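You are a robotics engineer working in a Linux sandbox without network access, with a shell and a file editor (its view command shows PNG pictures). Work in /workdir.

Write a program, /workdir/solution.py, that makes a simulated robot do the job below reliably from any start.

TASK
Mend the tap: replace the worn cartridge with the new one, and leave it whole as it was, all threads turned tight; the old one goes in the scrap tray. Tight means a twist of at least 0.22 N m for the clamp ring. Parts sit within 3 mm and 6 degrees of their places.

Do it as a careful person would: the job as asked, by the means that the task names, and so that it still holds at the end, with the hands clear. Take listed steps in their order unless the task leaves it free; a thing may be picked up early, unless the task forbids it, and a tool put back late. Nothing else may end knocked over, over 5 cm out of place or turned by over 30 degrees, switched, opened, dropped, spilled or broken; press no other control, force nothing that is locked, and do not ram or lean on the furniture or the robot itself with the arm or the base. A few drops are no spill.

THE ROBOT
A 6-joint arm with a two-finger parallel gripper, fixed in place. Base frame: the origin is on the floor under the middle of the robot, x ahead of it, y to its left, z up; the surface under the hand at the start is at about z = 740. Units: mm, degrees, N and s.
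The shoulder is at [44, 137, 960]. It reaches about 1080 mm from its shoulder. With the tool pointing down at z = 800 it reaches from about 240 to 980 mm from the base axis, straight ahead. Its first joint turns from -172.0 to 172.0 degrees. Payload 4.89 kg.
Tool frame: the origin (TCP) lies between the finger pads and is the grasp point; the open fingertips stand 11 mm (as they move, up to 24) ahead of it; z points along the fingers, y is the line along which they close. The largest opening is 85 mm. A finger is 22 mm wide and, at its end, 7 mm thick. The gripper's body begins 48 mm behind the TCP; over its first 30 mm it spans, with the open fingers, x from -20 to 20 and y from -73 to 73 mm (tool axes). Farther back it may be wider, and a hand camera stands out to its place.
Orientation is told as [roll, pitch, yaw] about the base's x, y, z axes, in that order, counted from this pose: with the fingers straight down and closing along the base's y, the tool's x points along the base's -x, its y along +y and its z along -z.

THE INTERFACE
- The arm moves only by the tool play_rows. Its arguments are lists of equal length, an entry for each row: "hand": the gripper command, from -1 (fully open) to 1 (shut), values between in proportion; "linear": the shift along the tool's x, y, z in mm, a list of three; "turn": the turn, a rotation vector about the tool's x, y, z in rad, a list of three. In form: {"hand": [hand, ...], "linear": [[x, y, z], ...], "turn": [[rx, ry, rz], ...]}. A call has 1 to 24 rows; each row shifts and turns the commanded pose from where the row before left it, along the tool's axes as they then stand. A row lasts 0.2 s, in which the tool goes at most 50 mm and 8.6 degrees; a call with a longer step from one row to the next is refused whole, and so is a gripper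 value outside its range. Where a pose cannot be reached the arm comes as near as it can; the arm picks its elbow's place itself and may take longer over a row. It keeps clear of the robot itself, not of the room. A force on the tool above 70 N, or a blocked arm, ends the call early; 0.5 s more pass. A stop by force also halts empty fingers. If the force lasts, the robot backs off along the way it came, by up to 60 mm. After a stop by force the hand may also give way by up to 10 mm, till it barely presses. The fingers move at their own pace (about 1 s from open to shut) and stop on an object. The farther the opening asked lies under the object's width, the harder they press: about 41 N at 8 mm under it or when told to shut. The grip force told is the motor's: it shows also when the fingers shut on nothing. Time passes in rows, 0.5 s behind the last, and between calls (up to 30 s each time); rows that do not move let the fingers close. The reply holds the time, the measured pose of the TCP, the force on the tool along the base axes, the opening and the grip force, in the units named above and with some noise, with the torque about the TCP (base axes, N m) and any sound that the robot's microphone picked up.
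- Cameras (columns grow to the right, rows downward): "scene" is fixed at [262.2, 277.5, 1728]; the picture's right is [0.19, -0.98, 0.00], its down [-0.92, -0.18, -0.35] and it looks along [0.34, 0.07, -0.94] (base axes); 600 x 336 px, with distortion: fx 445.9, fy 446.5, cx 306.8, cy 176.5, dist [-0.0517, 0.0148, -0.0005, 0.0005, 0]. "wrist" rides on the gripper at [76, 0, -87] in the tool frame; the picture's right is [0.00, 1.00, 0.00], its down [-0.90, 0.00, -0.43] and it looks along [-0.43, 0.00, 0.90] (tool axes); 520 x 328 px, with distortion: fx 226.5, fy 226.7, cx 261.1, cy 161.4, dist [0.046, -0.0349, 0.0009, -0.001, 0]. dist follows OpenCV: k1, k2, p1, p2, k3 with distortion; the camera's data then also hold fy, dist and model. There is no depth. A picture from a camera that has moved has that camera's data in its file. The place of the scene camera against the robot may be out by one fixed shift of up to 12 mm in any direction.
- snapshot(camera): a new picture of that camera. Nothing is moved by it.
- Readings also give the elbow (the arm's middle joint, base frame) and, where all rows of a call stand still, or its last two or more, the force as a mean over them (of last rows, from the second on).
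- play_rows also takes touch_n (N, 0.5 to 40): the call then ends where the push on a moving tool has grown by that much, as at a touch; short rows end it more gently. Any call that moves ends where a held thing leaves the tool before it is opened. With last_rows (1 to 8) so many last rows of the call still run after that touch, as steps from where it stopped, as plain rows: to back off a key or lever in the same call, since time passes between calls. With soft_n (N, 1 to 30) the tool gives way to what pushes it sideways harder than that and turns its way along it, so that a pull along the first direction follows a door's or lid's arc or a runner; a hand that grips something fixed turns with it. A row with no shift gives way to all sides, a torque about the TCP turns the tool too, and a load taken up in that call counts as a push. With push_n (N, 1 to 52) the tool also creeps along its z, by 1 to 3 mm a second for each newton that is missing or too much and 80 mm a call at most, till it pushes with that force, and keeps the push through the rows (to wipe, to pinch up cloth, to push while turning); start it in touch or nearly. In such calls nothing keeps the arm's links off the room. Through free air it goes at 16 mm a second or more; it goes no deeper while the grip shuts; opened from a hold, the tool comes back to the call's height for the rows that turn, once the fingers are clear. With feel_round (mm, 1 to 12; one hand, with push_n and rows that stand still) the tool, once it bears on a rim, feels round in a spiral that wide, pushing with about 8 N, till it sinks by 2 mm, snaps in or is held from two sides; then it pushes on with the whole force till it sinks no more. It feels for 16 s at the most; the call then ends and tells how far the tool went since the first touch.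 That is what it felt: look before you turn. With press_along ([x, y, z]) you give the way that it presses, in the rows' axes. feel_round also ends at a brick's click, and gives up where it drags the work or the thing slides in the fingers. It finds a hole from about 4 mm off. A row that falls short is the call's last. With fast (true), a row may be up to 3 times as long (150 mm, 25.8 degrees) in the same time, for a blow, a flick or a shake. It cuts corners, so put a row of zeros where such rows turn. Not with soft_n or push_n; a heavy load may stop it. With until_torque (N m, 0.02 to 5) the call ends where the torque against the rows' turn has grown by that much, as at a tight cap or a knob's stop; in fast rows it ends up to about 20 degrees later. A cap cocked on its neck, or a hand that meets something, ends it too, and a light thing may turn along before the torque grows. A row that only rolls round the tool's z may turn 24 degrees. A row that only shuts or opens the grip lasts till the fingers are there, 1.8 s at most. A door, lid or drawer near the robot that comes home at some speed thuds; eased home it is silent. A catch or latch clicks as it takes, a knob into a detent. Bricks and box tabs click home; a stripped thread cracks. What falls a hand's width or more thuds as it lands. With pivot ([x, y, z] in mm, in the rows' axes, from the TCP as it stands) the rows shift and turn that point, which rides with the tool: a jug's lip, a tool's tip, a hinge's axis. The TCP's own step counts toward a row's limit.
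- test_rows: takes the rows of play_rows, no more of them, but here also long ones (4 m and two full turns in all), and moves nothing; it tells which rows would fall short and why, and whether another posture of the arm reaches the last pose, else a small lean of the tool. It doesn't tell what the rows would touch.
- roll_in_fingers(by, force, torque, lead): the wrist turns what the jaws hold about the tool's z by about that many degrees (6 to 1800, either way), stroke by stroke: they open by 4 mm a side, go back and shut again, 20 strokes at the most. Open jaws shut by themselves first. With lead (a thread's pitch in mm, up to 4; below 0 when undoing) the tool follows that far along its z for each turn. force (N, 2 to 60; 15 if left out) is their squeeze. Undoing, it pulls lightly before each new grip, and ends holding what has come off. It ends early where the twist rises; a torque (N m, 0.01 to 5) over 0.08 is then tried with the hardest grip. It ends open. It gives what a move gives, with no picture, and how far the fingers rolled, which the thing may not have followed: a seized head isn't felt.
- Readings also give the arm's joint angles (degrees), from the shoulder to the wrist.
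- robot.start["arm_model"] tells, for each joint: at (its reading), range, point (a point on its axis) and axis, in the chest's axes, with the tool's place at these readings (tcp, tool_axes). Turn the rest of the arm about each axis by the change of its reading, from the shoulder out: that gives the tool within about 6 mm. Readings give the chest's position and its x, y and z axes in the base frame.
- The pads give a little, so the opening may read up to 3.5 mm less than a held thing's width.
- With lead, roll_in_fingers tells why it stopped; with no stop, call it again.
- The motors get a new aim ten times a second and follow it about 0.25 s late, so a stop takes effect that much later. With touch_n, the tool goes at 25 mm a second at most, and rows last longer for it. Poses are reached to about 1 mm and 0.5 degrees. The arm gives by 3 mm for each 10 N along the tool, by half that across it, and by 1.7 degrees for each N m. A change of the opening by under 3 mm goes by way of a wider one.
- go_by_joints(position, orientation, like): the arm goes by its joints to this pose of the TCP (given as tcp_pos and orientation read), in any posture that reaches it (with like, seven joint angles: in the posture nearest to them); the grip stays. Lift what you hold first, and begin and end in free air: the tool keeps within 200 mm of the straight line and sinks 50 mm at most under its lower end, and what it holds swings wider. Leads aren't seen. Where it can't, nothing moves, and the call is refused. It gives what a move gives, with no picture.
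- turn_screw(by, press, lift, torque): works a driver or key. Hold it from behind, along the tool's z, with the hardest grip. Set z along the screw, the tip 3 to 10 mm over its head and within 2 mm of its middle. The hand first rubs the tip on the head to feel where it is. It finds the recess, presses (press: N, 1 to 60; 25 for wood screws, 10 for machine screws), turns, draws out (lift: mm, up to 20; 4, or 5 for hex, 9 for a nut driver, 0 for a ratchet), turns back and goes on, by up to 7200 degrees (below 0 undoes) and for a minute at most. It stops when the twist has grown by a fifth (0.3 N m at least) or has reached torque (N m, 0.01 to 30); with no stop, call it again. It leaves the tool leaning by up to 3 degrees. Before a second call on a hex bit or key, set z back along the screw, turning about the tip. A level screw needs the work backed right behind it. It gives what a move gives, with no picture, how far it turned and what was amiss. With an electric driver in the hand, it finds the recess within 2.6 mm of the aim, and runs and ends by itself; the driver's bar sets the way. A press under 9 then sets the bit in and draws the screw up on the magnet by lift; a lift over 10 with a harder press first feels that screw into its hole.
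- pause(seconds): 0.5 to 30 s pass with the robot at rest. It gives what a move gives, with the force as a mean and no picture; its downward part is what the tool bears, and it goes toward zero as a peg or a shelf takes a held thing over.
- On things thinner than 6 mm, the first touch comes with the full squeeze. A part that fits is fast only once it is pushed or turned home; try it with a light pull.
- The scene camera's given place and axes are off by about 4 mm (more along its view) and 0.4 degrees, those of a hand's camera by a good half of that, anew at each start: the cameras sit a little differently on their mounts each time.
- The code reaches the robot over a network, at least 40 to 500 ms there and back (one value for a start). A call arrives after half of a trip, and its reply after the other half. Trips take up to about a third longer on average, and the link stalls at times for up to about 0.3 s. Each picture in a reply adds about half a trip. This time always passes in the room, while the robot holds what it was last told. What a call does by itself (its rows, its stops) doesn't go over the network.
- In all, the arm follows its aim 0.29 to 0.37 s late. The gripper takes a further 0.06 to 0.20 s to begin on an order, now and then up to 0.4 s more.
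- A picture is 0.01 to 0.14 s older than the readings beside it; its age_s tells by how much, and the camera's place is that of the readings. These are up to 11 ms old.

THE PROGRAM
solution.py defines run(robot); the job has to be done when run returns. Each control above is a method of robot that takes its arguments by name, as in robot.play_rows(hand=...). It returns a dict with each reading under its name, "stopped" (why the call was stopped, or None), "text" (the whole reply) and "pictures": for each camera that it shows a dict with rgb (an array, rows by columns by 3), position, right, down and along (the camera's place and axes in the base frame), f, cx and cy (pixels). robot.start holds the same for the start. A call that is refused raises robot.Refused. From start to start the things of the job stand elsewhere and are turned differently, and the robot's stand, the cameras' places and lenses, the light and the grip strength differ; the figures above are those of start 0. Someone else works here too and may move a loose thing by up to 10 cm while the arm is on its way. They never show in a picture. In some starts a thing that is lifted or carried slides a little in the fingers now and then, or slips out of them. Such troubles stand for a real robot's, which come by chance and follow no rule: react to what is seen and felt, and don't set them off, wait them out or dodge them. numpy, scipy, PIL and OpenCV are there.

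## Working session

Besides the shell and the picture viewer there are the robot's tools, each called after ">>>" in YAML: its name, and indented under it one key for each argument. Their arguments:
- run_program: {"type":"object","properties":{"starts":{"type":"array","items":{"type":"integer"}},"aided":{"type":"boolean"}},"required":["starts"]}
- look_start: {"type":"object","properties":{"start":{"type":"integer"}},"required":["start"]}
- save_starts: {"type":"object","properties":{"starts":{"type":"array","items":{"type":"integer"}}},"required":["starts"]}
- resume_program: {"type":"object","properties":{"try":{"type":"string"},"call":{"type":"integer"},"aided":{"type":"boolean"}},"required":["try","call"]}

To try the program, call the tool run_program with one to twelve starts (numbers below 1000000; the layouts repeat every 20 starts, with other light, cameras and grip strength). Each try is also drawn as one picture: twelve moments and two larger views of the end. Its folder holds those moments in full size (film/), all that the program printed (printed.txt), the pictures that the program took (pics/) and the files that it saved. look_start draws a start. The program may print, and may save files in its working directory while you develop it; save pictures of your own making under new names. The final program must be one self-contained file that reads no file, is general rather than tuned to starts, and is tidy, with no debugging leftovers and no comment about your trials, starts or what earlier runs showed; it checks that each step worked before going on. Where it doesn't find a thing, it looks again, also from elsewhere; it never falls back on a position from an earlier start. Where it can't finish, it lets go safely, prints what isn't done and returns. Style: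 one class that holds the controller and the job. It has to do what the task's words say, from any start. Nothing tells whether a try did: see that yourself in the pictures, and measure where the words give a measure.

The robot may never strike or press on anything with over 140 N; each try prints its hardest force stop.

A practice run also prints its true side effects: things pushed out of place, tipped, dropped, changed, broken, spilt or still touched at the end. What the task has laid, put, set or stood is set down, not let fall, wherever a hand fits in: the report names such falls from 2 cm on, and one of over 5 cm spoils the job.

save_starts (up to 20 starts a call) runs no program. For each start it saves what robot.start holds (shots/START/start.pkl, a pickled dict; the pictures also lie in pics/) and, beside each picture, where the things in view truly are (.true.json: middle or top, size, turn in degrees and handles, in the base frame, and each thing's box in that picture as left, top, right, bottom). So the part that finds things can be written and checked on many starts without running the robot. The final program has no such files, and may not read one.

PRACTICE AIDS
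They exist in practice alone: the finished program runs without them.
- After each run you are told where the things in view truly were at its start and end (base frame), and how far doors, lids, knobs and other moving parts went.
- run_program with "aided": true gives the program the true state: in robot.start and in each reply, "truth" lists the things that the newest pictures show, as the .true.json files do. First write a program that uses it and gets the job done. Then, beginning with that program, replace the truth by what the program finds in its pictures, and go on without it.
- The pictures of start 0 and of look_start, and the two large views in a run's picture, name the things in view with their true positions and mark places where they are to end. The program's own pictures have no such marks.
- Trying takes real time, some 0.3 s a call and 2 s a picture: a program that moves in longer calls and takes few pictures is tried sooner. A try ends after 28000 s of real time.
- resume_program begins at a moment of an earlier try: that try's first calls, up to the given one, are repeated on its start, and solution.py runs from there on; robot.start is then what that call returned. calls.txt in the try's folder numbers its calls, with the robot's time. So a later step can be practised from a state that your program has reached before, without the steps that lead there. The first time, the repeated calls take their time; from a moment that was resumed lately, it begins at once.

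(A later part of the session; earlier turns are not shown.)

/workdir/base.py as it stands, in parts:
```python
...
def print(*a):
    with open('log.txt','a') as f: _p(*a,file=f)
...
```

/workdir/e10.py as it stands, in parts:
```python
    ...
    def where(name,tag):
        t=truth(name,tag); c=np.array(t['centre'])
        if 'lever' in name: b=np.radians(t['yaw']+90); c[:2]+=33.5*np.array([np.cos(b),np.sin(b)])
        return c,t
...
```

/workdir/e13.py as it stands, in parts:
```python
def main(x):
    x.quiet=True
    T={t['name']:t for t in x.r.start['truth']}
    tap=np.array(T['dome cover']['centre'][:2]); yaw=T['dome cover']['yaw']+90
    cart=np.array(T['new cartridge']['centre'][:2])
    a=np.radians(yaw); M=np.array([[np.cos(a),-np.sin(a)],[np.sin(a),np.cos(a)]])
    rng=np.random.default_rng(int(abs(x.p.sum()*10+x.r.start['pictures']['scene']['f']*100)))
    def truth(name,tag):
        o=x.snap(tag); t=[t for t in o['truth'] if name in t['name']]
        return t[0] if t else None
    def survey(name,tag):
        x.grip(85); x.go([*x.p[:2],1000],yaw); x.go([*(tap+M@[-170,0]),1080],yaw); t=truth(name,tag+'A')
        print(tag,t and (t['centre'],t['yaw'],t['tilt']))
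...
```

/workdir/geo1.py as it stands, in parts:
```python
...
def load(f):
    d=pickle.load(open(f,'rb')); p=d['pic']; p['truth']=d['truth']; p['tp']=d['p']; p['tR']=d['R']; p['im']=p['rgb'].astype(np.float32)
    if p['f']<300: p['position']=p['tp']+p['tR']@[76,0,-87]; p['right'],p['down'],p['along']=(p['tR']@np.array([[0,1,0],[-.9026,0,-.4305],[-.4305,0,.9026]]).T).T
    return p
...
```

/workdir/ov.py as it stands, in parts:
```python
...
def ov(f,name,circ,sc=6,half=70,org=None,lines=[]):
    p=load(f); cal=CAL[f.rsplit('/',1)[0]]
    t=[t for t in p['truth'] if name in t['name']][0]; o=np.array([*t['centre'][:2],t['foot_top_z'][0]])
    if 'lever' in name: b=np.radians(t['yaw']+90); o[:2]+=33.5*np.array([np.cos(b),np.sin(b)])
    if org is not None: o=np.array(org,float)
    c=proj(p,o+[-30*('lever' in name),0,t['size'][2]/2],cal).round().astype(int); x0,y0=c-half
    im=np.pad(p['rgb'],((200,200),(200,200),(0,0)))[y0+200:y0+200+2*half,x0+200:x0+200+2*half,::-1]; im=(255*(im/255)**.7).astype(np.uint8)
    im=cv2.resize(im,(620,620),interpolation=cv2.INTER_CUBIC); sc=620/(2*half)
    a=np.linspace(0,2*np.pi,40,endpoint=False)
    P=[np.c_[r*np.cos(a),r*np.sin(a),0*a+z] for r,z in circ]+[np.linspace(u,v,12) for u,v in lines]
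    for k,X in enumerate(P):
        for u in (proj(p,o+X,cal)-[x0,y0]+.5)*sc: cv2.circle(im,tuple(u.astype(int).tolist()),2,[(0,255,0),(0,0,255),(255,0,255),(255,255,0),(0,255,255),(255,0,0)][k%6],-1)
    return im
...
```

View /workdir/v/a.png

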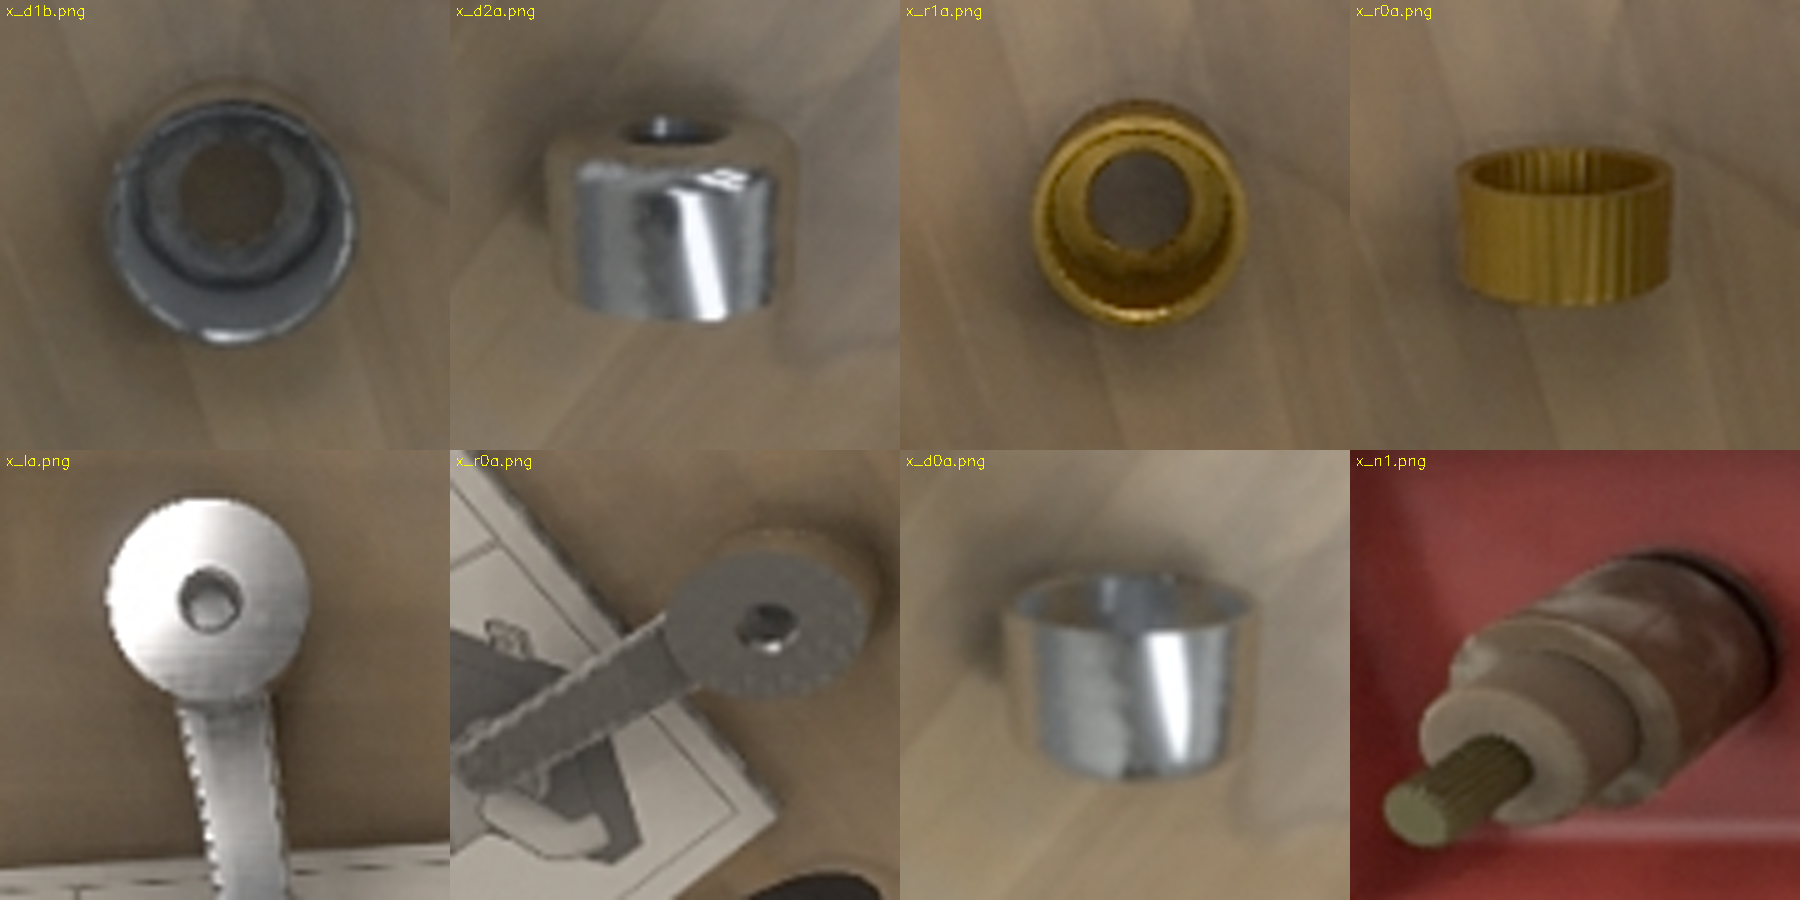

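```bash
mkdir -p /workdir/src && cd /workdir && cat > src/a_head.py <<'EOF'
"""Mend a mixer tap: swap its worn cartridge for the new one and build it up again.

Units are mm, degrees and N. A pose is a 4 x 4 matrix in the base frame. A thing's own frame has
its origin in the middle of its foot and z up its axis; spout and lever handle point along -x.
"""
from types import SimpleNamespace as Record

import cv2
import numpy as np
from scipy import ndimage, optimize, spatial
from scipy.spatial.transform import Rotation

# Shapes. tube: bore radius, radius, foot, top, colour. slab: x from, x to, the half widths there,
# foot, top, colour. A part also has the height of its foot over the table when it sits in the tap
# (seat), the height on it where it is gripped (grip) and its width there.
MARK = [(-6, 3.1, 'red'), (-6, -3.1, 'blue')]
THINGS = {
    'tap': Record(title='tap', colour='dark', mark=147.2,
                  tubes=[(0, 28, 18, 113, None), (0, 21, 121, 147, None)],
                  slabs=[(-60, 60, 70, 70, 0, 17.3, 'dark'), (-100, -20, 11, 11, 55, 85, None),
                         (-87, -18, 7.5, 9.5, 137, 145, 'grey')]),
    'tray': Record(title='scrap tray', colour='red', mark=None, tubes=[],
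                   slabs=[(-65, 65, 50, 50, 0, 30, 'red')]),
    'lever': Record(title='lever', colour='grey', mark=26.2, seat=121, grip=23, width=42,
                    tubes=[(6, 21, 0, 13, 'grey'), (0, 20.5, 13, 25.5, 'grey')],
                    slabs=[(-87, -18, 7.5, 9.5, 16, 24, 'grey')]),
    'dome': Record(title='dome cover', colour='grey', mark=None, seat=80, grip=27, width=56,
                   tubes=[(25.5, 28, 0, 29, 'grey'), (13, 26.5, 29, 32.5, 'grey')], slabs=[]),
    'ring': Record(title='clamp ring', colour='brass', mark=None, seat=84, grip=24, width=49,
                   tubes=[(20.5, 24.3, 0, 21, 'brass'), (12.5, 24.3, 21, 24, 'brass')], slabs=[]),
    'new': Record(title='new cartridge', colour='blue', mark=None, seat=68, grip=62, width=24,
                  tubes=[(0, 17.3, 1.5, 36, 'blue'), (0, 12, 36, 49.5, 'blue'),
                         (0, 4.5, 49.5, 66, 'brass')], slabs=[]),
    'worn': Record(title='worn cartridge', colour='odd', mark=None, seat=68, grip=62, width=24,
                   tubes=[(0, 17.3, 1.5, 36, 'odd'), (0, 12, 36, 49.5, 'odd'),
                          (0, 4.5, 49.5, 66, 'odd')], slabs=[]),
}
PLATE = (60, 70, 17.3)          # half sides and height of the tap's base plate
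FLIP = np.diag([-1., 1., -1., 1.])   # the tool's axes when it points straight down


def pose(place=(0, 0, 0), yaw=0., pitch=0., roll=0.):
    matrix = np.eye(4)
    matrix[:3, :3] = Rotation.from_euler('xyz', [roll, pitch, yaw], degrees=True).as_matrix()
    matrix[:3, 3] = place
    return matrix


def apply(matrix, points):
    """Points through a pose, or through each of a stack of poses."""
    return np.asarray(points) @ np.swapaxes(matrix[..., :3, :3], -1, -2) + matrix[..., None, :3, 3]


def heading(matrix):
    return np.degrees(np.arctan2(matrix[1, 0], matrix[0, 0]))


def wrap(angle):
    return (angle + 180) % 360 - 180


def ramp(value, low, high):
    return np.clip((value - low) / (high - low), 0, 1)


def lattice(*axes):
    return np.stack(np.meshgrid(*axes, indexing='ij'), -1).reshape(-1, len(axes))


def nudges(steps):
    """Small poses from rows of x, y, z and a rotation vector in degrees."""
    matrices = np.tile(np.eye(4), (len(steps), 1, 1))
    matrices[:, :3, 3] = steps[:, :3]
    matrices[:, :3, :3] = Rotation.from_rotvec(np.radians(steps[:, 3:])).as_matrix()
    return matrices


EOF
cat > src/c_vision.py <<'EOF'
    # ------------------------------------------------------------------ shapes

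    @staticmethod
    def sample_shape(thing):
        """Points along a thing's edges, with their directions, and on its faces, with normals."""
        edges, faces = [], []
        for bore, radius, foot, top, colour in thing.tubes:
            def circle(r, gap):
                angle = np.linspace(0, 2 * np.pi, max(6, int(2 * np.pi * r / gap)), endpoint=False)
                return np.c_[np.cos(angle), np.sin(angle), 0 * angle]
            for r, side in [(radius, 1)] + [(bore, -1)] * (bore > 0):
                for z in (foot, top):
                    joined = any(t[2 if z == top else 3] == z and t[0] - 2 < r < t[1] + 2
                                 and abs(r - t[side > 0]) < 2 for t in thing.tubes)
                    if colour and not joined:
                        edges += [(r * u + [0, 0, z], np.cross([0, 0, 1], u)) for u in circle(r, 3)]
                for z in np.linspace(foot, top, int((top - foot) / 8) + 3)[1:-1]:
                    faces += [(r * u + [0, 0, z], side * u, colour) for u in circle(r, 8)]
            for r in np.linspace(bore, radius, int((radius - bore) / 6) + 3)[1:-1]:
                for z, side in ((foot, -1), (top, 1)):
                    faces += [(r * u + [0, 0, z], (0, 0, side), colour) for u in circle(r, 7)]
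        for x0, x1, half0, half1, foot, top, colour in thing.slabs:
            gap = max(3, half0 / 8)
            corners = np.array([[x0, -half0], [x1, -half1], [x1, half1], [x0, half0]], float)
            for start, end in zip(corners, np.roll(corners, -1, 0)):
                length = np.linalg.norm(end - start)
                along = np.r_[(end - start) / length, 0]
                for x, y in np.linspace(start, end, int(length / gap) + 2)[1:-1]:
                    edges += [((x, y, z), along) for z in (foot, top) if colour]
                    faces.append(((x, y, (foot + top) / 2), np.cross(along, [0, 0, 1]), colour))
            for x in np.arange(x0 + gap, x1, 2 * gap):
                half = np.interp(x, [x0, x1], [half0, half1]) - gap
                for y in np.linspace(-half, half, int(half / gap) + 1):
                    faces += [((x, y, foot), (0, 0, -1), colour), ((x, y, top), (0, 0, 1), colour)]
        if thing.mark:
            faces += [((x + dx, y, thing.mark), (0, 0, 1), colour)
                      for x, y, colour in MARK for dx in (-3, 0, 3)]
        edge, along = (np.array(column, float) for column in zip(*edges))
        face, normal, colour = (np.array(column) for column in zip(*faces))
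        return Record(edge=edge, along=along, face=face, normal=normal, colour=colour.astype(str))

    @staticmethod
    def unhidden(thing, points, eye):
        """Which of a thing's points its own body leaves in sight of the eye (in its frame)."""
        rays = (eye - points) / np.linalg.norm(eye - points, axis=1)[:, None]
        x, y, z = np.moveaxis(points + np.geomspace(1, 140, 60)[:, None, None] * rays, -1, 0)
        r = np.hypot(x, y)
        inside = np.zeros(x.shape, bool)
        for bore, radius, foot, top, _ in thing.tubes:
            inside |= (r >= bore) & (r < radius - .2) & (z > foot - .01) & (z < top + .01)
        for x0, x1, half0, half1, foot, top, _ in thing.slabs:
            inside |= ((x > x0) & (x < x1) & (z > foot) & (z < top)
                       & (abs(y) < np.interp(x, [x0, x1], [half0, half1]) - .2))
        return ~inside.any(0)

    @staticmethod
    def finger_reach(opening):
        """How far the fingertips stand ahead of the TCP."""
        return np.sqrt(57.2 ** 2 - (opening / 2 - 6) ** 2) - 33.1

    def hand_boxes(self, opening):
        """The gripper as boxes in the tool frame: six for the fingers, then body, camera, wrist."""
        half, tip = opening / 2, self.finger_reach(opening)
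        finger = [((-11, half, tip - 38), (11, half + 7.5, tip)),
                  ((-14, half, tip - 52), (14, half + 24, tip - 26)),
                  ((-20, 6, -78), (20, half + 31, tip - 48))]
        other = [((x0, -y1, z0), (x1, -y0, z1)) for (x0, y0, z0), (x1, y1, z1) in finger]
        return np.array(finger + other + [((-38, -42, -160), (38, 42, -72)),
                                          ((38, -46, -120), (100, 46, -70)),
                                          ((-58, -58, -300), (58, 58, -160))])

    # ---------------------------------------------------------------- pictures

    def look(self, camera='wrist'):
        picture = self.robot.snapshot(camera=camera)['pictures'][camera]
        return self.digest(picture, self.tool() if camera == 'wrist' else None)

    @staticmethod
    def camera_pose(picture):
        axes = np.transpose([picture['right'], picture['down'], picture['along']])
        matrix = pose(picture['position'])
        matrix[:3, :3] = Rotation.from_matrix(axes).as_matrix()
        return matrix

    def digest(self, picture, tool=None):
        """A view: the picture's edges, its colours against the table's wood, and its camera."""
        light = np.log(picture['rgb'].astype(np.float32) + 6)
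        red, green, blue = cv2.split(light)
        woody = (abs(blue - red + .6) < .35) & (abs(green - red + .22) < .2) & (red > 3.9)
        if woody.mean() > .03:
            light -= np.median(light[woody], axis=0)
        smooth = cv2.GaussianBlur(light, (0, 0), .7)
        red, green, blue = cv2.split(smooth)
        cool, pale = blue - red, green - red
        around = cv2.medianBlur(np.uint8(ramp(smooth, -2, 2) * 255), 61) / 255 * 4 - 2
        colours = {
            'blue': ramp(cool, .6, .95),
            'red': ramp(-pale, .15, .4),
            'brass': ramp(-cool, .2, .55) * ramp(pale, -.4, -.25),
            'grey': ramp(cool, .14, .3) * ramp(-cool, -1.1, -.8),
            'dark': ramp(-green, .15, .6) * ramp(cool, .05, .25) * ramp(-cool, -1.1, -.8),
            'odd': ramp(np.linalg.norm(smooth - around, axis=2), .12, .4),
            'wood': ramp(-abs(cool), -.26, -.16) * ramp(-abs(pale), -.16, -.1) * ramp(green, -.9, -.6),
        }
        dx, dy = (cv2.Sobel(smooth, cv2.CV_32F, *order) / 8 for order in ((1, 0), (0, 1)))
        edges = np.dstack([(dx * dx - dy * dy).sum(2), (2 * dx * dy).sum(2)])
        edges /= np.linalg.norm(edges, axis=2, keepdims=True) + .006
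        view = Record(rgb=picture['rgb'].astype(np.float32), edges=edges, tool=tool,
                      colours={key: np.float32(value) for key, value in colours.items()},
                      focal=np.array([picture['f'], picture.get('fy', picture['f'])]),
                      middle=np.array([picture['cx'], picture['cy']]) - .5,
                      dist=np.array(picture.get('dist', np.zeros(5)), float),
                      camera=self.camera_pose(picture) if tool is None else tool @ self.mount)
        view.depth = self.screening(view)
        return view

    def screening(self, view):
        """For each pixel, the depth beyond which the fingers or the tap's body hide things."""
        rows, columns = view.rgb.shape[:2]
        pixels = lattice(np.arange(rows), np.arange(columns))[:, ::-1]
        flat = cv2.undistortPoints(((pixels - view.middle) / view.focal)[:, None], np.eye(3), view.dist)
        rays = np.c_[flat[:, 0], np.ones(len(flat))]
        screens = []
        if view.tool is not None:
            screens.append((view.tool, self.hand_boxes(self.last['opening'])[:6]))
        if self.tap is not None:
            screens.append((self.tap, np.array([((-24, -24, 0), (24, 24, 88)),
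                                                ((-100, -9, 58), (-20, 9, 82))])))
        depth = np.full(len(rays), 9e3)
        for frame, boxes in screens:
            local = np.linalg.inv(frame) @ view.camera
            slowness = 1 / (local[:3, :3] @ rays.T + 1e-12)
            for box in boxes:
                near, far = (box - local[:3, 3])[:, :, None] * slowness
                enter, leave = np.minimum(near, far).max(0), np.maximum(near, far).min(0)
                depth = np.where((enter < leave) & (enter > 0), np.minimum(depth, enter), depth)
        return np.float32(depth.reshape(rows, columns))

    @staticmethod
    def project(view, points, placed=np.eye(4)):
        """Pixel columns, rows and depths of points given in the frame (or frames) placed."""
        local = apply(np.float32(np.linalg.inv(view.camera) @ placed), np.float32(points))
        depth = np.maximum(local[..., 2], 1)
        x, y = np.clip(local[..., 0] / depth, -1.6, 1.6), np.clip(local[..., 1] / depth, -1.6, 1.6)
        k1, k2, p1, p2, k3 = view.dist.tolist()
        (fx, fy), (cx, cy) = view.focal.tolist(), view.middle.tolist()
        rr = x * x + y * y
        bulge = 1 + rr * (k1 + rr * (k2 + rr * k3)) + 2 * (p1 * y + p2 * x)
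        return fx * (x * bulge + p2 * rr) + cx, fy * (y * bulge + p1 * rr) + cy, depth

    @staticmethod
    def pick_pixels(image, column, row):
        return cv2.remap(image, np.float32(column), np.float32(row), cv2.INTER_LINEAR)

    def overhead(self, view, colour, middle, reach, height):
        """A colour's map over a level square, its cells' places, and which of them are in sight."""
        span = np.arange(-reach, reach + 1, CELL)
        cells = (lattice(span, span, [0]) + [middle[0], middle[1], height]).reshape(len(span), -1, 3)
        column, row, depth = self.project(view, cells)
        seen = self.pick_pixels(cv2.erode(view.depth, np.ones((7, 7))), column, row) > depth
        return self.pick_pixels(view.colours[colour], column, row) * seen, cells, seen

    # ------------------------------------------------------ shapes in pictures

    def expect(self, view, name, placed):
        """What a thing should show in a view: its edges' directions and its coloured points."""
        thing, shape = THINGS[name], self.shapes[name]
        eye = (np.linalg.inv(placed) @ view.camera)[:3, 3]
        edge, along = [shape.edge], [shape.along]
        for _, radius, foot, top, colour in thing.tubes:
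            if colour and np.hypot(*eye[:2]) > radius:
                swing = np.arccos(radius / np.hypot(*eye[:2]))
                angle, z = lattice(np.arctan2(eye[1], eye[0]) + [swing, -swing],
                                   np.arange(foot + 1.5, top, 3)).T
                edge.append(np.c_[radius * np.cos(angle), radius * np.sin(angle), z])
                along.append(np.tile([0, 0, 1], (len(z), 1)))
        edge, along = np.vstack(edge), np.vstack(along)
        shown = self.unhidden(thing, edge, eye)
        edge, along = edge[shown], along[shown]
        here, there = (self.project(view, points, placed) for points in (edge, edge + along))
        angle = 2 * np.arctan2(there[1] - here[1], there[0] - here[0])
        rays = (shape.face - eye) / np.linalg.norm(shape.face - eye, axis=1)[:, None]
        facing = -(rays * shape.normal).sum(1)
        mirrored = (rays + 2 * facing[:, None] * shape.normal) @ placed[2, :3]
        # Chrome is grey only where it mirrors what is above; elsewhere it shows the wood.
        shown = (facing > .3) & (shape.colour != 'None') & ((shape.colour != 'grey') | (mirrored > .2))
        shown[shown] = self.unhidden(thing, shape.face[shown], eye)
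        patches = {}
        for colour in set(shape.colour[shown]):
            points = shape.face[shown & (shape.colour == colour)]
            patches[colour] = points[::len(points) // 50 + 1]
        return Record(edge=edge, across=-np.c_[np.cos(angle), np.sin(angle)], patches=patches)

    def likeness(self, view, expected, poses):
        """How well each pose agrees with the view, from about 0 to 1."""
        def mean(image, points, weigh):
            column, row, depth = self.project(view, points, poses)
            seen = self.pick_pixels(view.depth, column, row) > depth - 2
            total = (weigh(self.pick_pixels(image, column, row)) * seen).sum(1)
            return total / np.maximum(seen.sum(1), .6 * len(points))
        edges = mean(view.edges, expected.edge, lambda found: (found * expected.across).sum(-1))
        colours = [mean(view.colours[colour], points, lambda found: found)
                   for colour, points in expected.patches.items()]
        weights = [min(len(points), 12) for points in expected.patches.values()]
        return .7 * edges + .3 * (np.average(colours, axis=0, weights=weights) if colours else 0)

    def refine(self, views, name, placed, spread, frame=np.eye(4), draws=200):
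        """The best pose nearby, and its likeness. spread: x, y, z and turns, in frame's axes."""
        pivot = frame.copy()
        pivot[:3, 3] = apply(placed, [[0, 0, getattr(THINGS[name], 'grip', 0) / 2]])[0]
        inner = np.linalg.inv(pivot) @ placed
        random = np.random.default_rng(0)
        best, scatter = np.zeros(6), np.diag(np.float64(spread))
        for _ in range(8):
            steps = best + np.vstack([np.zeros(6), random.normal(size=(draws, len(scatter))) @ scatter])
            poses = pivot @ nudges(steps) @ inner
            scores = np.mean([self.likeness(view, self.expect(view, name, poses[0]), poses)
                              for view in views], axis=0)
            elite = np.argsort(-scores)[:14]
            best, scatter = steps[elite[0]], (steps[elite] - steps[elite[0]]) / 3.7
            draws = 200
        return Record(pose=poses[elite[0]], score=float(scores[elite[0]]))

    def stances(self, name):
        """The ways in which a thing can rest on a level surface, as poses about its middle."""
        thing = THINGS[name]
        turns = np.arange(0, 360, 12)
        if name in ('tap', 'tray'):
            return {'upright': [pose(yaw=yaw) for yaw in turns[:30 if name == 'tap' else 15]]}
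        height, radius = thing.tubes[-1][3], thing.tubes[0][1]
        over = pose((0, 0, height), roll=180)
        if name == 'lever':
            sides = [pose((0, 0, radius), pitch=-9) @ pose(roll=roll) @ pose((0, 0, -height / 2))
                     for roll in (90, -90)]
            return {'upright': [pose(yaw=yaw) for yaw in turns],
                    'over': [pose(yaw=yaw) @ over for yaw in turns],
                    'lying': [pose(yaw=yaw) @ side for yaw in turns for side in sides]}
        lying = [pose((0, 0, radius), yaw, 90) @ pose((0, 0, -height / 2)) for yaw in turns]
        return {'upright': [pose()], 'lying': lying, **({'over': [over]} if height < 40 else {})}

    def search(self, view, name, middle, reach, only=None):
        """The best fit of a thing resting within reach of a point, in any stance or only in one."""
        step = 2.2 * np.linalg.norm(view.camera[:3, 3] - middle) / view.focal[0]
        span = np.arange(-(reach // step), reach // step + 1) * step
        shifts = nudges(lattice(span, span, [0], [0], [0], [0]))
        fits = []
        for stance, starts in self.stances(name).items():
            if only not in (None, stance):
                continue
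            rough = []
            for start in starts:
                placed = pose(middle) @ start
                scores = self.likeness(view, self.expect(view, name, placed), shifts @ placed)
                rough.append((scores.max(), shifts[scores.argmax()] @ placed))
            for _, placed in sorted(rough, key=lambda item: -item[0])[:3]:
                fits.append(self.refine([view], name, placed, [step, step, 0, 0, 0, 5 * (len(starts) > 1)]))
                fits[-1].stance = stance
        return max(fits, key=lambda fit: fit.score)

EOF
cat > vt.py <<'EOF'
import pickle,glob,time,sys
src=open('src/a_head.py').read()+"CELL=4\nclass V:\n"+open('src/c_vision.py').read()
exec(src)
np.set_printoptions(suppress=True,linewidth=200,precision=2)
CAL=pickle.load(open('cal.pkl','rb'))
v=V(); v.shapes={n:v.sample_shape(t) for n,t in THINGS.items()}
M0=pose((76,0,-87)); M0[:3,:3]=Rotation.from_matrix(np.array([[0,1,0],[-.9026,0,-.4305],[-.4305,0,.9026]]).T).as_matrix()
NAME={'new cartridge':'new','worn cartridge':'worn','dome cover':'dome','clamp ring':'ring','tap lever':'lever','scrap tray':'tray'}
def get(f,tap=None):
    d=pickle.load(open(f,'rb')); cal=CAL.get(f.rsplit('/',1)[0]); v.mount=M0.copy(); v.tap=tap; v.last={'opening':d['opening']}
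    if cal is not None: v.mount=M0@pose(cal[:3]); v.mount[:3,:3]=v.mount[:3,:3]@Rotation.from_rotvec(np.radians(cal[3:])).as_matrix().T
    T=np.eye(4); T[:3,:3]=d['R']; T[:3,3]=d['p']; w=v.digest(d['pic'],T if d['pic']['f']<300 else None)
    if cal is not None: w.middle+=.5
    w.truth={}
    for t in d['truth'] or []:
        if t['name'] in NAME:
            n=NAME[t['name']]; c=np.array([*t['centre'][:2],t['foot_top_z'][0]]); yaw=t['yaw']+90*(n!='tray')
            if n=='lever': c[:2]+=33.5*np.array([np.cos(np.radians(yaw)),np.sin(np.radians(yaw))])
            w.truth[n]=Record(pose=pose(c,yaw),tilt=t['tilt'],centre=np.array(t['centre']))
    return w
def draw(w,name,P,half=60,txt=''):
    e=v.expect(w,name,P); u,r,d=v.project(w,e.edge,P); c=np.array([u.mean(),r.mean()]).astype(int); x0,y0=np.clip(c,0,[520,328])-half
    im=np.pad(w.rgb,((200,200),(200,200),(0,0)))[y0+200:y0+200+2*half,x0+200:x0+200+2*half,::-1]; im=cv2.resize((255*(im/255)**.7).astype(np.uint8),(372,372),interpolation=cv2.INTER_CUBIC); sc=372/(2*half)
    seen=v.pick_pixels(w.depth,u[None],r[None])[0]>d-2
    for a,b,s in zip(u,r,seen): cv2.circle(im,(int((a-x0+.5)*sc),int((b-y0+.5)*sc)),1,(0,255,0) if s else (0,0,255),-1)
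    cv2.putText(im,txt,(3,14),0,.5,(0,255,255),1); return im
def sheet(l,c=5):
    while len(l)%c: l.append(l[0]*0)
    cv2.imwrite('v/a.png',np.vstack([np.hstack(l[i:i+c]) for i in range(0,len(l),c)]))
def tapof(d):
    t=get(d+'/x_v0.pkl').truth['dome'].pose; t[2,3]=740; return t
EOF
cat > t.py <<'EOF'
from vt import *
L=[]
for d,items in {'013_start24':[('d1','dome'),('r1','ring'),('l1','lever'),('n1','new'),('w0','tray')],'016_start42':[('d0a','dome'),('d0b','dome'),('d1a','dome'),('d1b','dome'),('d2a','dome'),('d3b','dome'),('la','lever')],'016_start52':[('r0a','ring'),('r0b','ring'),('r1a','ring'),('da','dome'),('la','lever')],'016_start43':[('d0a','dome'),('d1a','dome')],'016_start46':[('la','lever')]}.items():
    d='runs/'+d; tap=tapof(d)
    for tag,n in items:
        t0=time.time(); w=get(f'{d}/x_{tag}.pkl',tap); t1=time.time(); c=w.truth[n].pose[:3,3] if n in w.truth and n in('tray','lever') else w.tool[:3,3]; c=np.array([c[0]+8,c[1]-5,740])
        R={s:v.search(w,n,c,35,s) for s in v.stances(n)}; b=max(R.values(),key=lambda f:f.score)
        print(d[5:],tag,n,{s:round(f.score,2) for s,f in R.items()},w.truth[n].tilt if n in w.truth else None,'%.2f %.2f'%(t1-t0,time.time()-t1))
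        L.append(draw(w,n,b.pose,70 if n in('lever','tray') else 40,f'{n} {b.stance} {b.score:.2f}'))
sheet(L)
EOF
python3 t.py
```

```text
013_start24 d1 dome {'upright': 0.79, 'lying': 0.43, 'over': 0.47} 0 0.22 1.05
013_start24 r1 ring {'upright': 0.91, 'lying': 0.47, 'over': 0.57} 0 0.21 1.37
013_start24 l1 lever {'upright': 0.68, 'over': 0.67, 'lying': 0.54} 0 0.27 5.17
013_start24 n1 new {'upright': 0.8, 'lying': 0.38} 0 0.41 1.68
013_start24 w0 tray {'upright': 0.6} 0 0.46 0.59
016_start42 d0a dome {'upright': 0.37, 'lying': 0.57, 'over': 0.33} 90 0.43 1.19
016_start42 d0b dome {'upright': 0.29, 'lying': 0.51, 'over': 0.32} 90 0.29 1.44
016_start42 d1a dome {'upright': 0.66, 'lying': 0.46, 'over': 0.73} 180 0.53 1.19
016_start42 d1b dome {'upright': 0.62, 'lying': 0.41, 'over': 0.75} 180 0.30 1.07
016_start42 d2a dome {'upright': 0.33, 'lying': 0.53, 'over': 0.36} 90 0.36 1.33
016_start42 d3b dome {'upright': 0.77, 'lying': 0.45, 'over': 0.58} 0 0.24 1.34
016_start42 la lever {'upright': 0.66, 'over': 0.61, 'lying': 0.46} 0 0.41 3.01
016_start52 r0a ring {'upright': 0.49, 'lying': 0.86, 'over': 0.4} 90 0.21 0.94
016_start52 r0b ring {'upright': 0.44, 'lying': 0.77, 'over': 0.41} 90 0.22 0.94
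016_start52 r1a ring {'upright': 0.8, 'lying': 0.48, 'over': 0.85} None 0.28 1.03
016_start52 da dome {'upright': 0.67, 'lying': 0.47, 'over': 0.83} 180 0.22 1.02
016_start52 la lever {'upright': 0.43, 'over': 0.54, 'lying': 0.49} 156 0.20 2.92
016_start43 d0a dome {'upright': 0.38, 'lying': 0.58, 'over': 0.33} 90 0.20 1.06
016_start43 d1a dome {'upright': 0.65, 'lying': 0.47, 'over': 0.7} None 0.19 1.08
016_start46 la lever {'upright': 0.69, 'over': 0.64, 'lying': 0.49} 1 0.18 3.09
```

View /workdir/v/a.png

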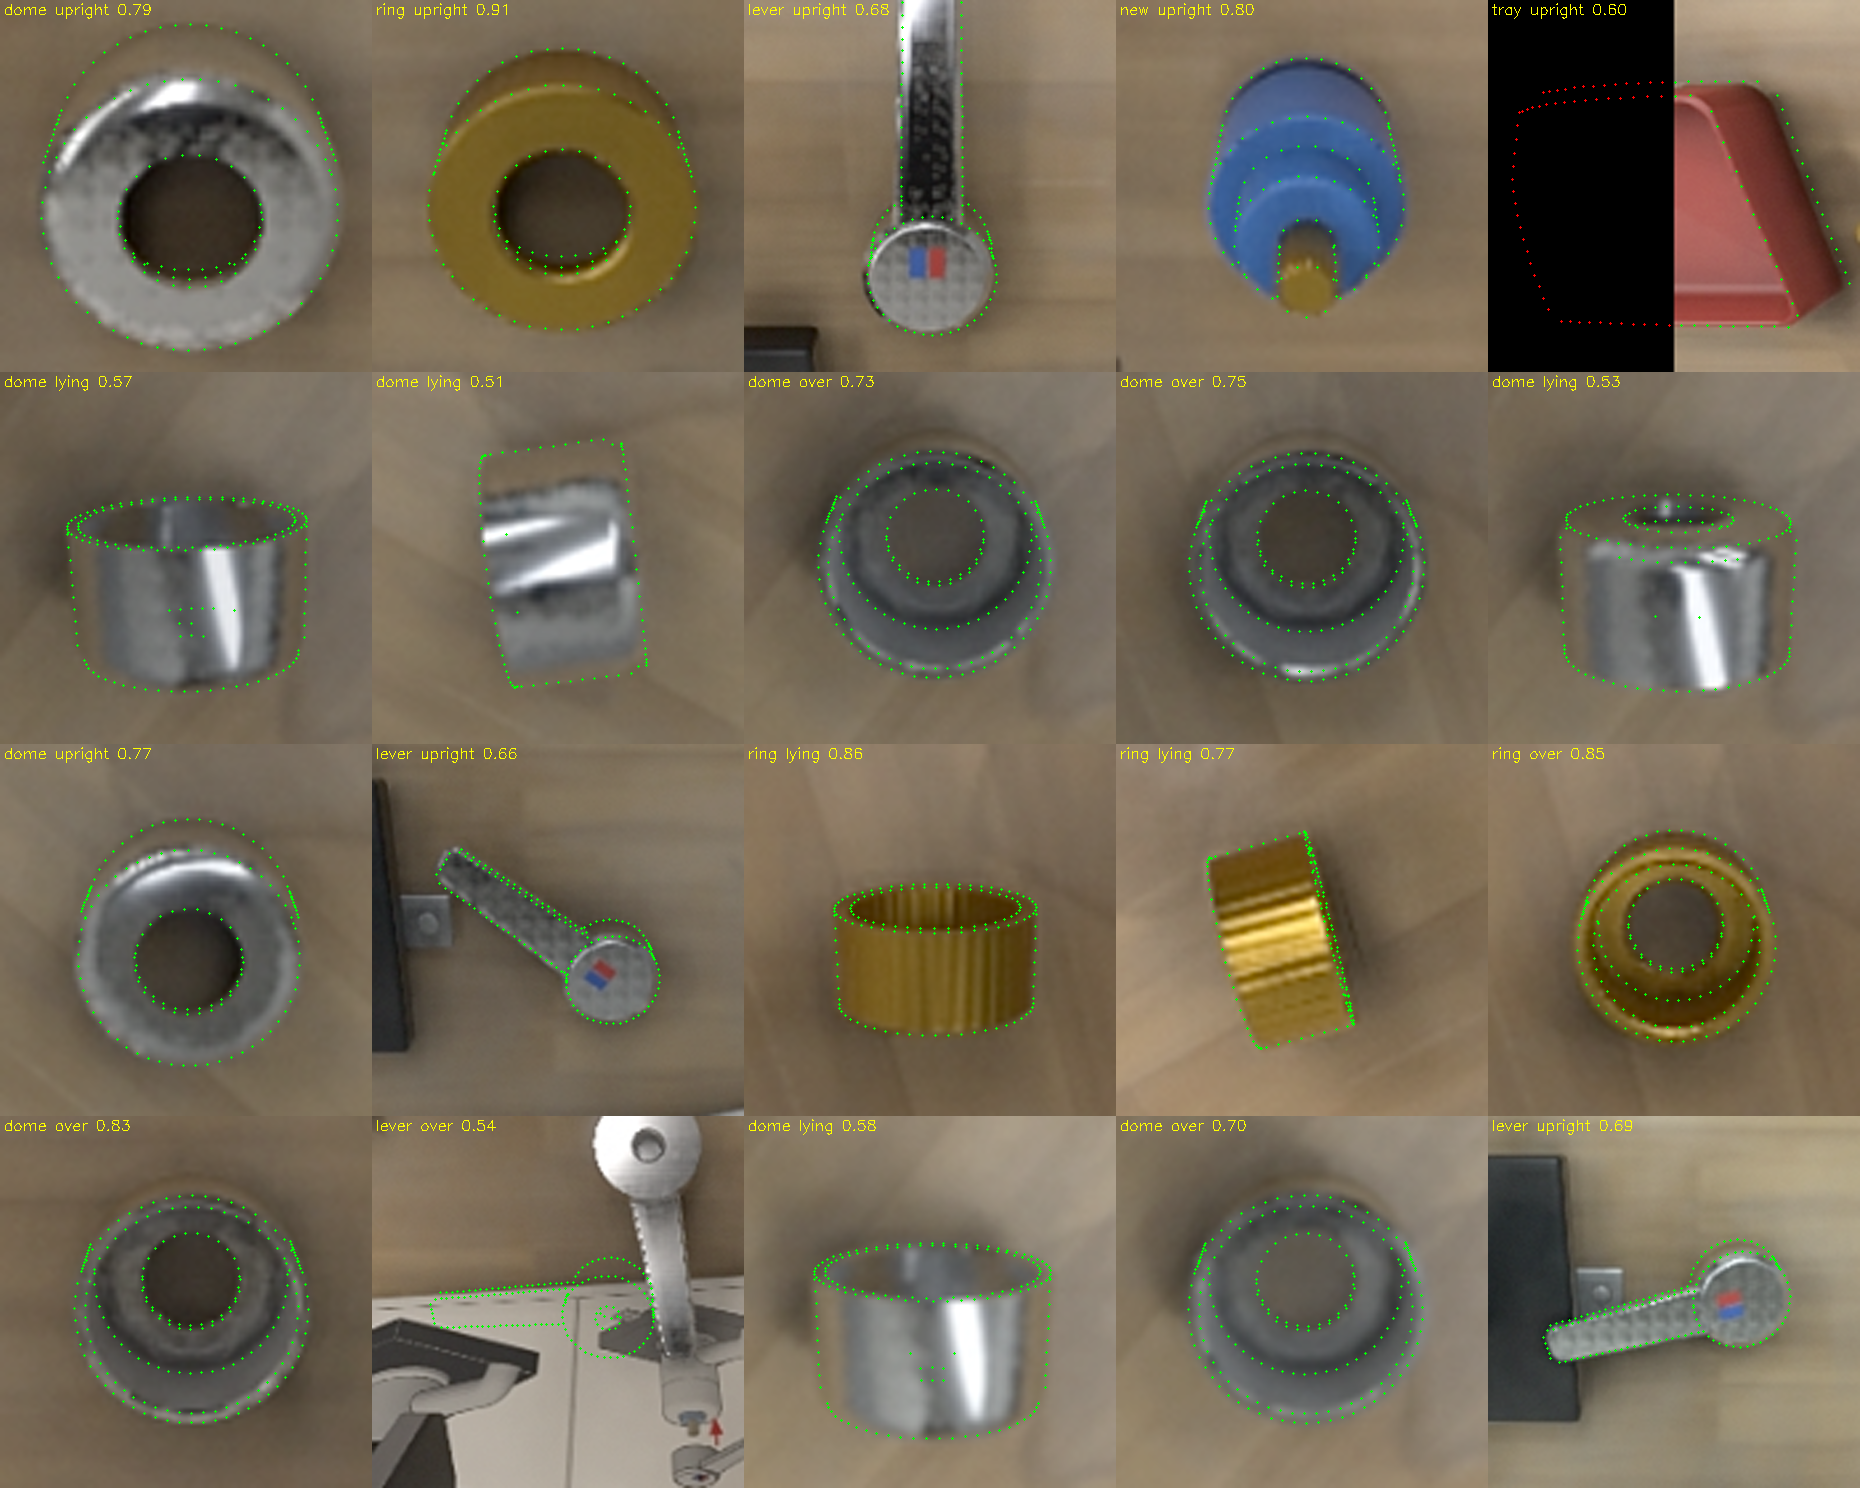

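```bash
cd /workdir && python3 - <<'EOF'
s=open('src/c_vision.py').read()
s=s.replace("""                        edges += [(r * u + [0, 0, z], np.cross([0, 0, 1], u)) for u in circle(r, 3)]
""","""                        edges += [(r * u + [0, 0, z], np.cross([0, 0, 1], u))
                                  for u in circle(r, .6 * r ** .5)]
""")
s=s.replace("points + np.geomspace(1, 140, 60)[:, None, None] * rays","points + np.r_[.8:50:1.3, 50:140:4][:, None, None] * rays")
s=s.replace("""        angle = 2 * np.arctan2(there[1] - here[1], there[0] - here[0])
""","""        run = (there[0] - here[0]) + 1j * (there[1] - here[1])
        across = -run ** 2 / abs(run) / abs(run).mean()
""").replace("across=-np.c_[np.cos(angle), np.sin(angle)]","across=np.c_[across.real, across.imag]")
s=s.replace("""        weights = [min(len(points), 12) for points in expected.patches.values()]
        return .7 * edges + .3 * (np.average(colours, axis=0, weights=weights) if colours else 0)
""","""        weights = [min(len(points), 12) for points in expected.patches.values()]
        return .7 * edges + .3 * (np.average(colours, axis=0, weights=weights) if colours else 0)
""")
s+='''    def blobs(self, view, name, middle, reach, count):
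        """Places, the likeliest first, where the table shows a patch of a thing's size and colour."""
        size, height = {'tap': (110, 17), 'tray': (90, 15)}.get(name, (30, 22))
        shade, cells, _ = self.overhead(view, THINGS[name].colour, middle, reach, self.table + height)
        rating = cv2.blur(shade, (size // CELL,) * 2) - cv2.blur(shade, (2 * size // CELL + 5,) * 2)
        cells[..., 2] = self.ground(cells)
        rating[cells[..., 2] > self.table + 20] = 0
        places = []
        while len(places) < count and rating.max() > .1:
            places.append(cells.reshape(-1, 3)[rating.argmax()])
            rating[np.linalg.norm((cells - places[-1])[..., :2], axis=2) < size + 5] = 0
        return places

'''
open('src/c_vision.py','w').write(s)
s=open('vt.py').read()
s=s.replace("v=V();","V.table=740.; V.ground=lambda s,c:740+0*c[...,0]\nv=V();")
open('vt.py','w').write(s)
EOF
cat > t.py <<'EOF'
from vt import *
import json
v.tap=None; v.mount=M0
for s in range(20):
    d=pickle.load(open(f'shots/{s}/start.pkl','rb')); v.last=d
    t=[t for t in json.load(open(f'shots/{s}/pics/000_scene.true.json'))['things'] if 'dome' in t['name']][0]; out=[]
    for cam in ('scene','wrist'):
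        r,p,y=d['orientation']; w=v.digest(d['pictures'][cam],pose(d['tcp_pos'],y,p,r)@FLIP if cam=='wrist' else None); F=[]
        for b in v.blobs(w,'tap',(200,0),1000,4):
            if not 300<np.hypot(*b[:2])<1050: continue
            f=v.search(w,'tap',b,45); F.append((round(f.score,2),int(np.linalg.norm(f.pose[:2,3]-t['centre'][:2])),int(wrap(heading(f.pose)-t['yaw']-90))))
        out.append(F)
    print(s,*out)
EOF
time python3 t.py
```

```text
0 [(0.72, 16, 0), (0.34, 812, -52), (0.55, 459, 95), (0.48, 333, 3)] [(0.64, 3, 0), (0.24, 780, -92), (0.24, 759, 91), (0.22, 760, -88)]
1 [(0.8, 7, 0), (0.33, 809, -49), (0.38, 711, -91), (0.35, 738, -53)] [(0.53, 1, 0), (0.27, 722, -2), (0.35, 746, -46), (0.37, 235, 82)]
2 [(0.71, 10, 0), (0.56, 991, -78)] [(0.46, 477, -98), (0.69, 5, 0), (0.24, 432, -178)]
3 [(0.36, 856, -89), (0.46, 730, -88), (0.7, 9, 0), (0.51, 771, -83)] [(0.61, 5, -1), (0.27, 778, 87), (0.22, 749, -91), (0.36, 641, -177)]
4 [(0.78, 10, 0), (0.4, 746, -33), (0.55, 738, -91), (0.49, 508, -144)] [(0.27, 328, 178), (0.64, 5, 0), (0.47, 511, -99)]
5 [(0.78, 10, 0), (0.35, 849, 106), (0.46, 349, -87), (0.34, 729, -75)] [(0.37, 718, -70), (0.31, 6, -178), (0.4, 394, -175), (0.41, 720, 17)]
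6 [(0.72, 15, 0), (0.41, 903, -90), (0.41, 744, 165), (0.43, 749, 38)] [(0.52, 7, 0), (0.33, 722, -1), (0.34, 746, -1), (0.38, 334, 86)]
7 [(0.58, 776, -176), (0.65, 6, 0), (0.58, 776, -176)] [(0.75, 1, 1), (0.53, 547, 79), (0.27, 263, 152)]
8 [(0.75, 4, 0), (0.5, 665, 152), (0.47, 337, -86), (0.34, 752, -41)] [(0.24, 254, -163), (0.64, 3, -178), (0.46, 530, 73)]
9 [(0.71, 8, 0), (0.4, 769, -40), (0.37, 749, -179), (0.49, 740, -94)] [(0.65, 10, 0), (0.46, 473, -47), (0.42, 522, 75)]
10 [(0.64, 2, 0), (0.33, 769, 57), (0.44, 838, 89), (0.35, 687, -178)] [(0.73, 1, 0), (0.25, 760, -91), (0.31, 765, 90)]
11 [(0.68, 9, 0), (0.49, 606, 23), (0.58, 1018, 32), (0.42, 393, 4)] [(0.79, 1, 0), (0.5, 408, -91)]
12 [(0.44, 711, -31), (0.71, 11, 0), (0.5, 409, 49)] [(0.48, 476, 85), (0.26, 784, -89)]
13 [(0.39, 900, -39), (0.75, 12, 0), (0.34, 754, -2), (0.34, 712, -93)] [(0.59, 9, -91), (0.27, 760, 89), (0.35, 732, -48), (0.36, 186, -98)]
14 [(0.4, 695, -177), (0.79, 11, 0), (0.38, 798, 90), (0.37, 731, -179)] [(0.8, 1, 0), (0.42, 781, 89), (0.48, 254, 1)]
15 [(0.74, 12, 1), (0.5, 858, -91)] [(0.81, 3, 0), (0.37, 780, 88), (0.61, 322, 99)]
16 [(0.7, 12, 0), (0.3, 674, 0), (0.32, 680, 0)] [(0.52, 463, -95), (0.4, 54, -98), (0.37, 602, 176)]
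17 [(0.72, 9, -1), (0.51, 501, -114)] [(0.56, 13, -91), (0.28, 778, -179), (0.25, 687, -1)]
18 [(0.51, 776, -11), (0.73, 9, 0), (0.33, 696, -177)] [(0.71, 14, -89), (0.29, 805, 93), (0.28, 694, -3), (0.28, 705, -88)]
19 [(0.7, 14, 0), (0.2, 787, 89), (0.2, 782, -92)] [(0.8, 4, -1), (0.24, 763, -91), (0.3, 779, 89)]<string>:262: RuntimeWarning: invalid value encountered in divide

real	1m28.317s
user	1m27.258s
sys	0m0.826s
```

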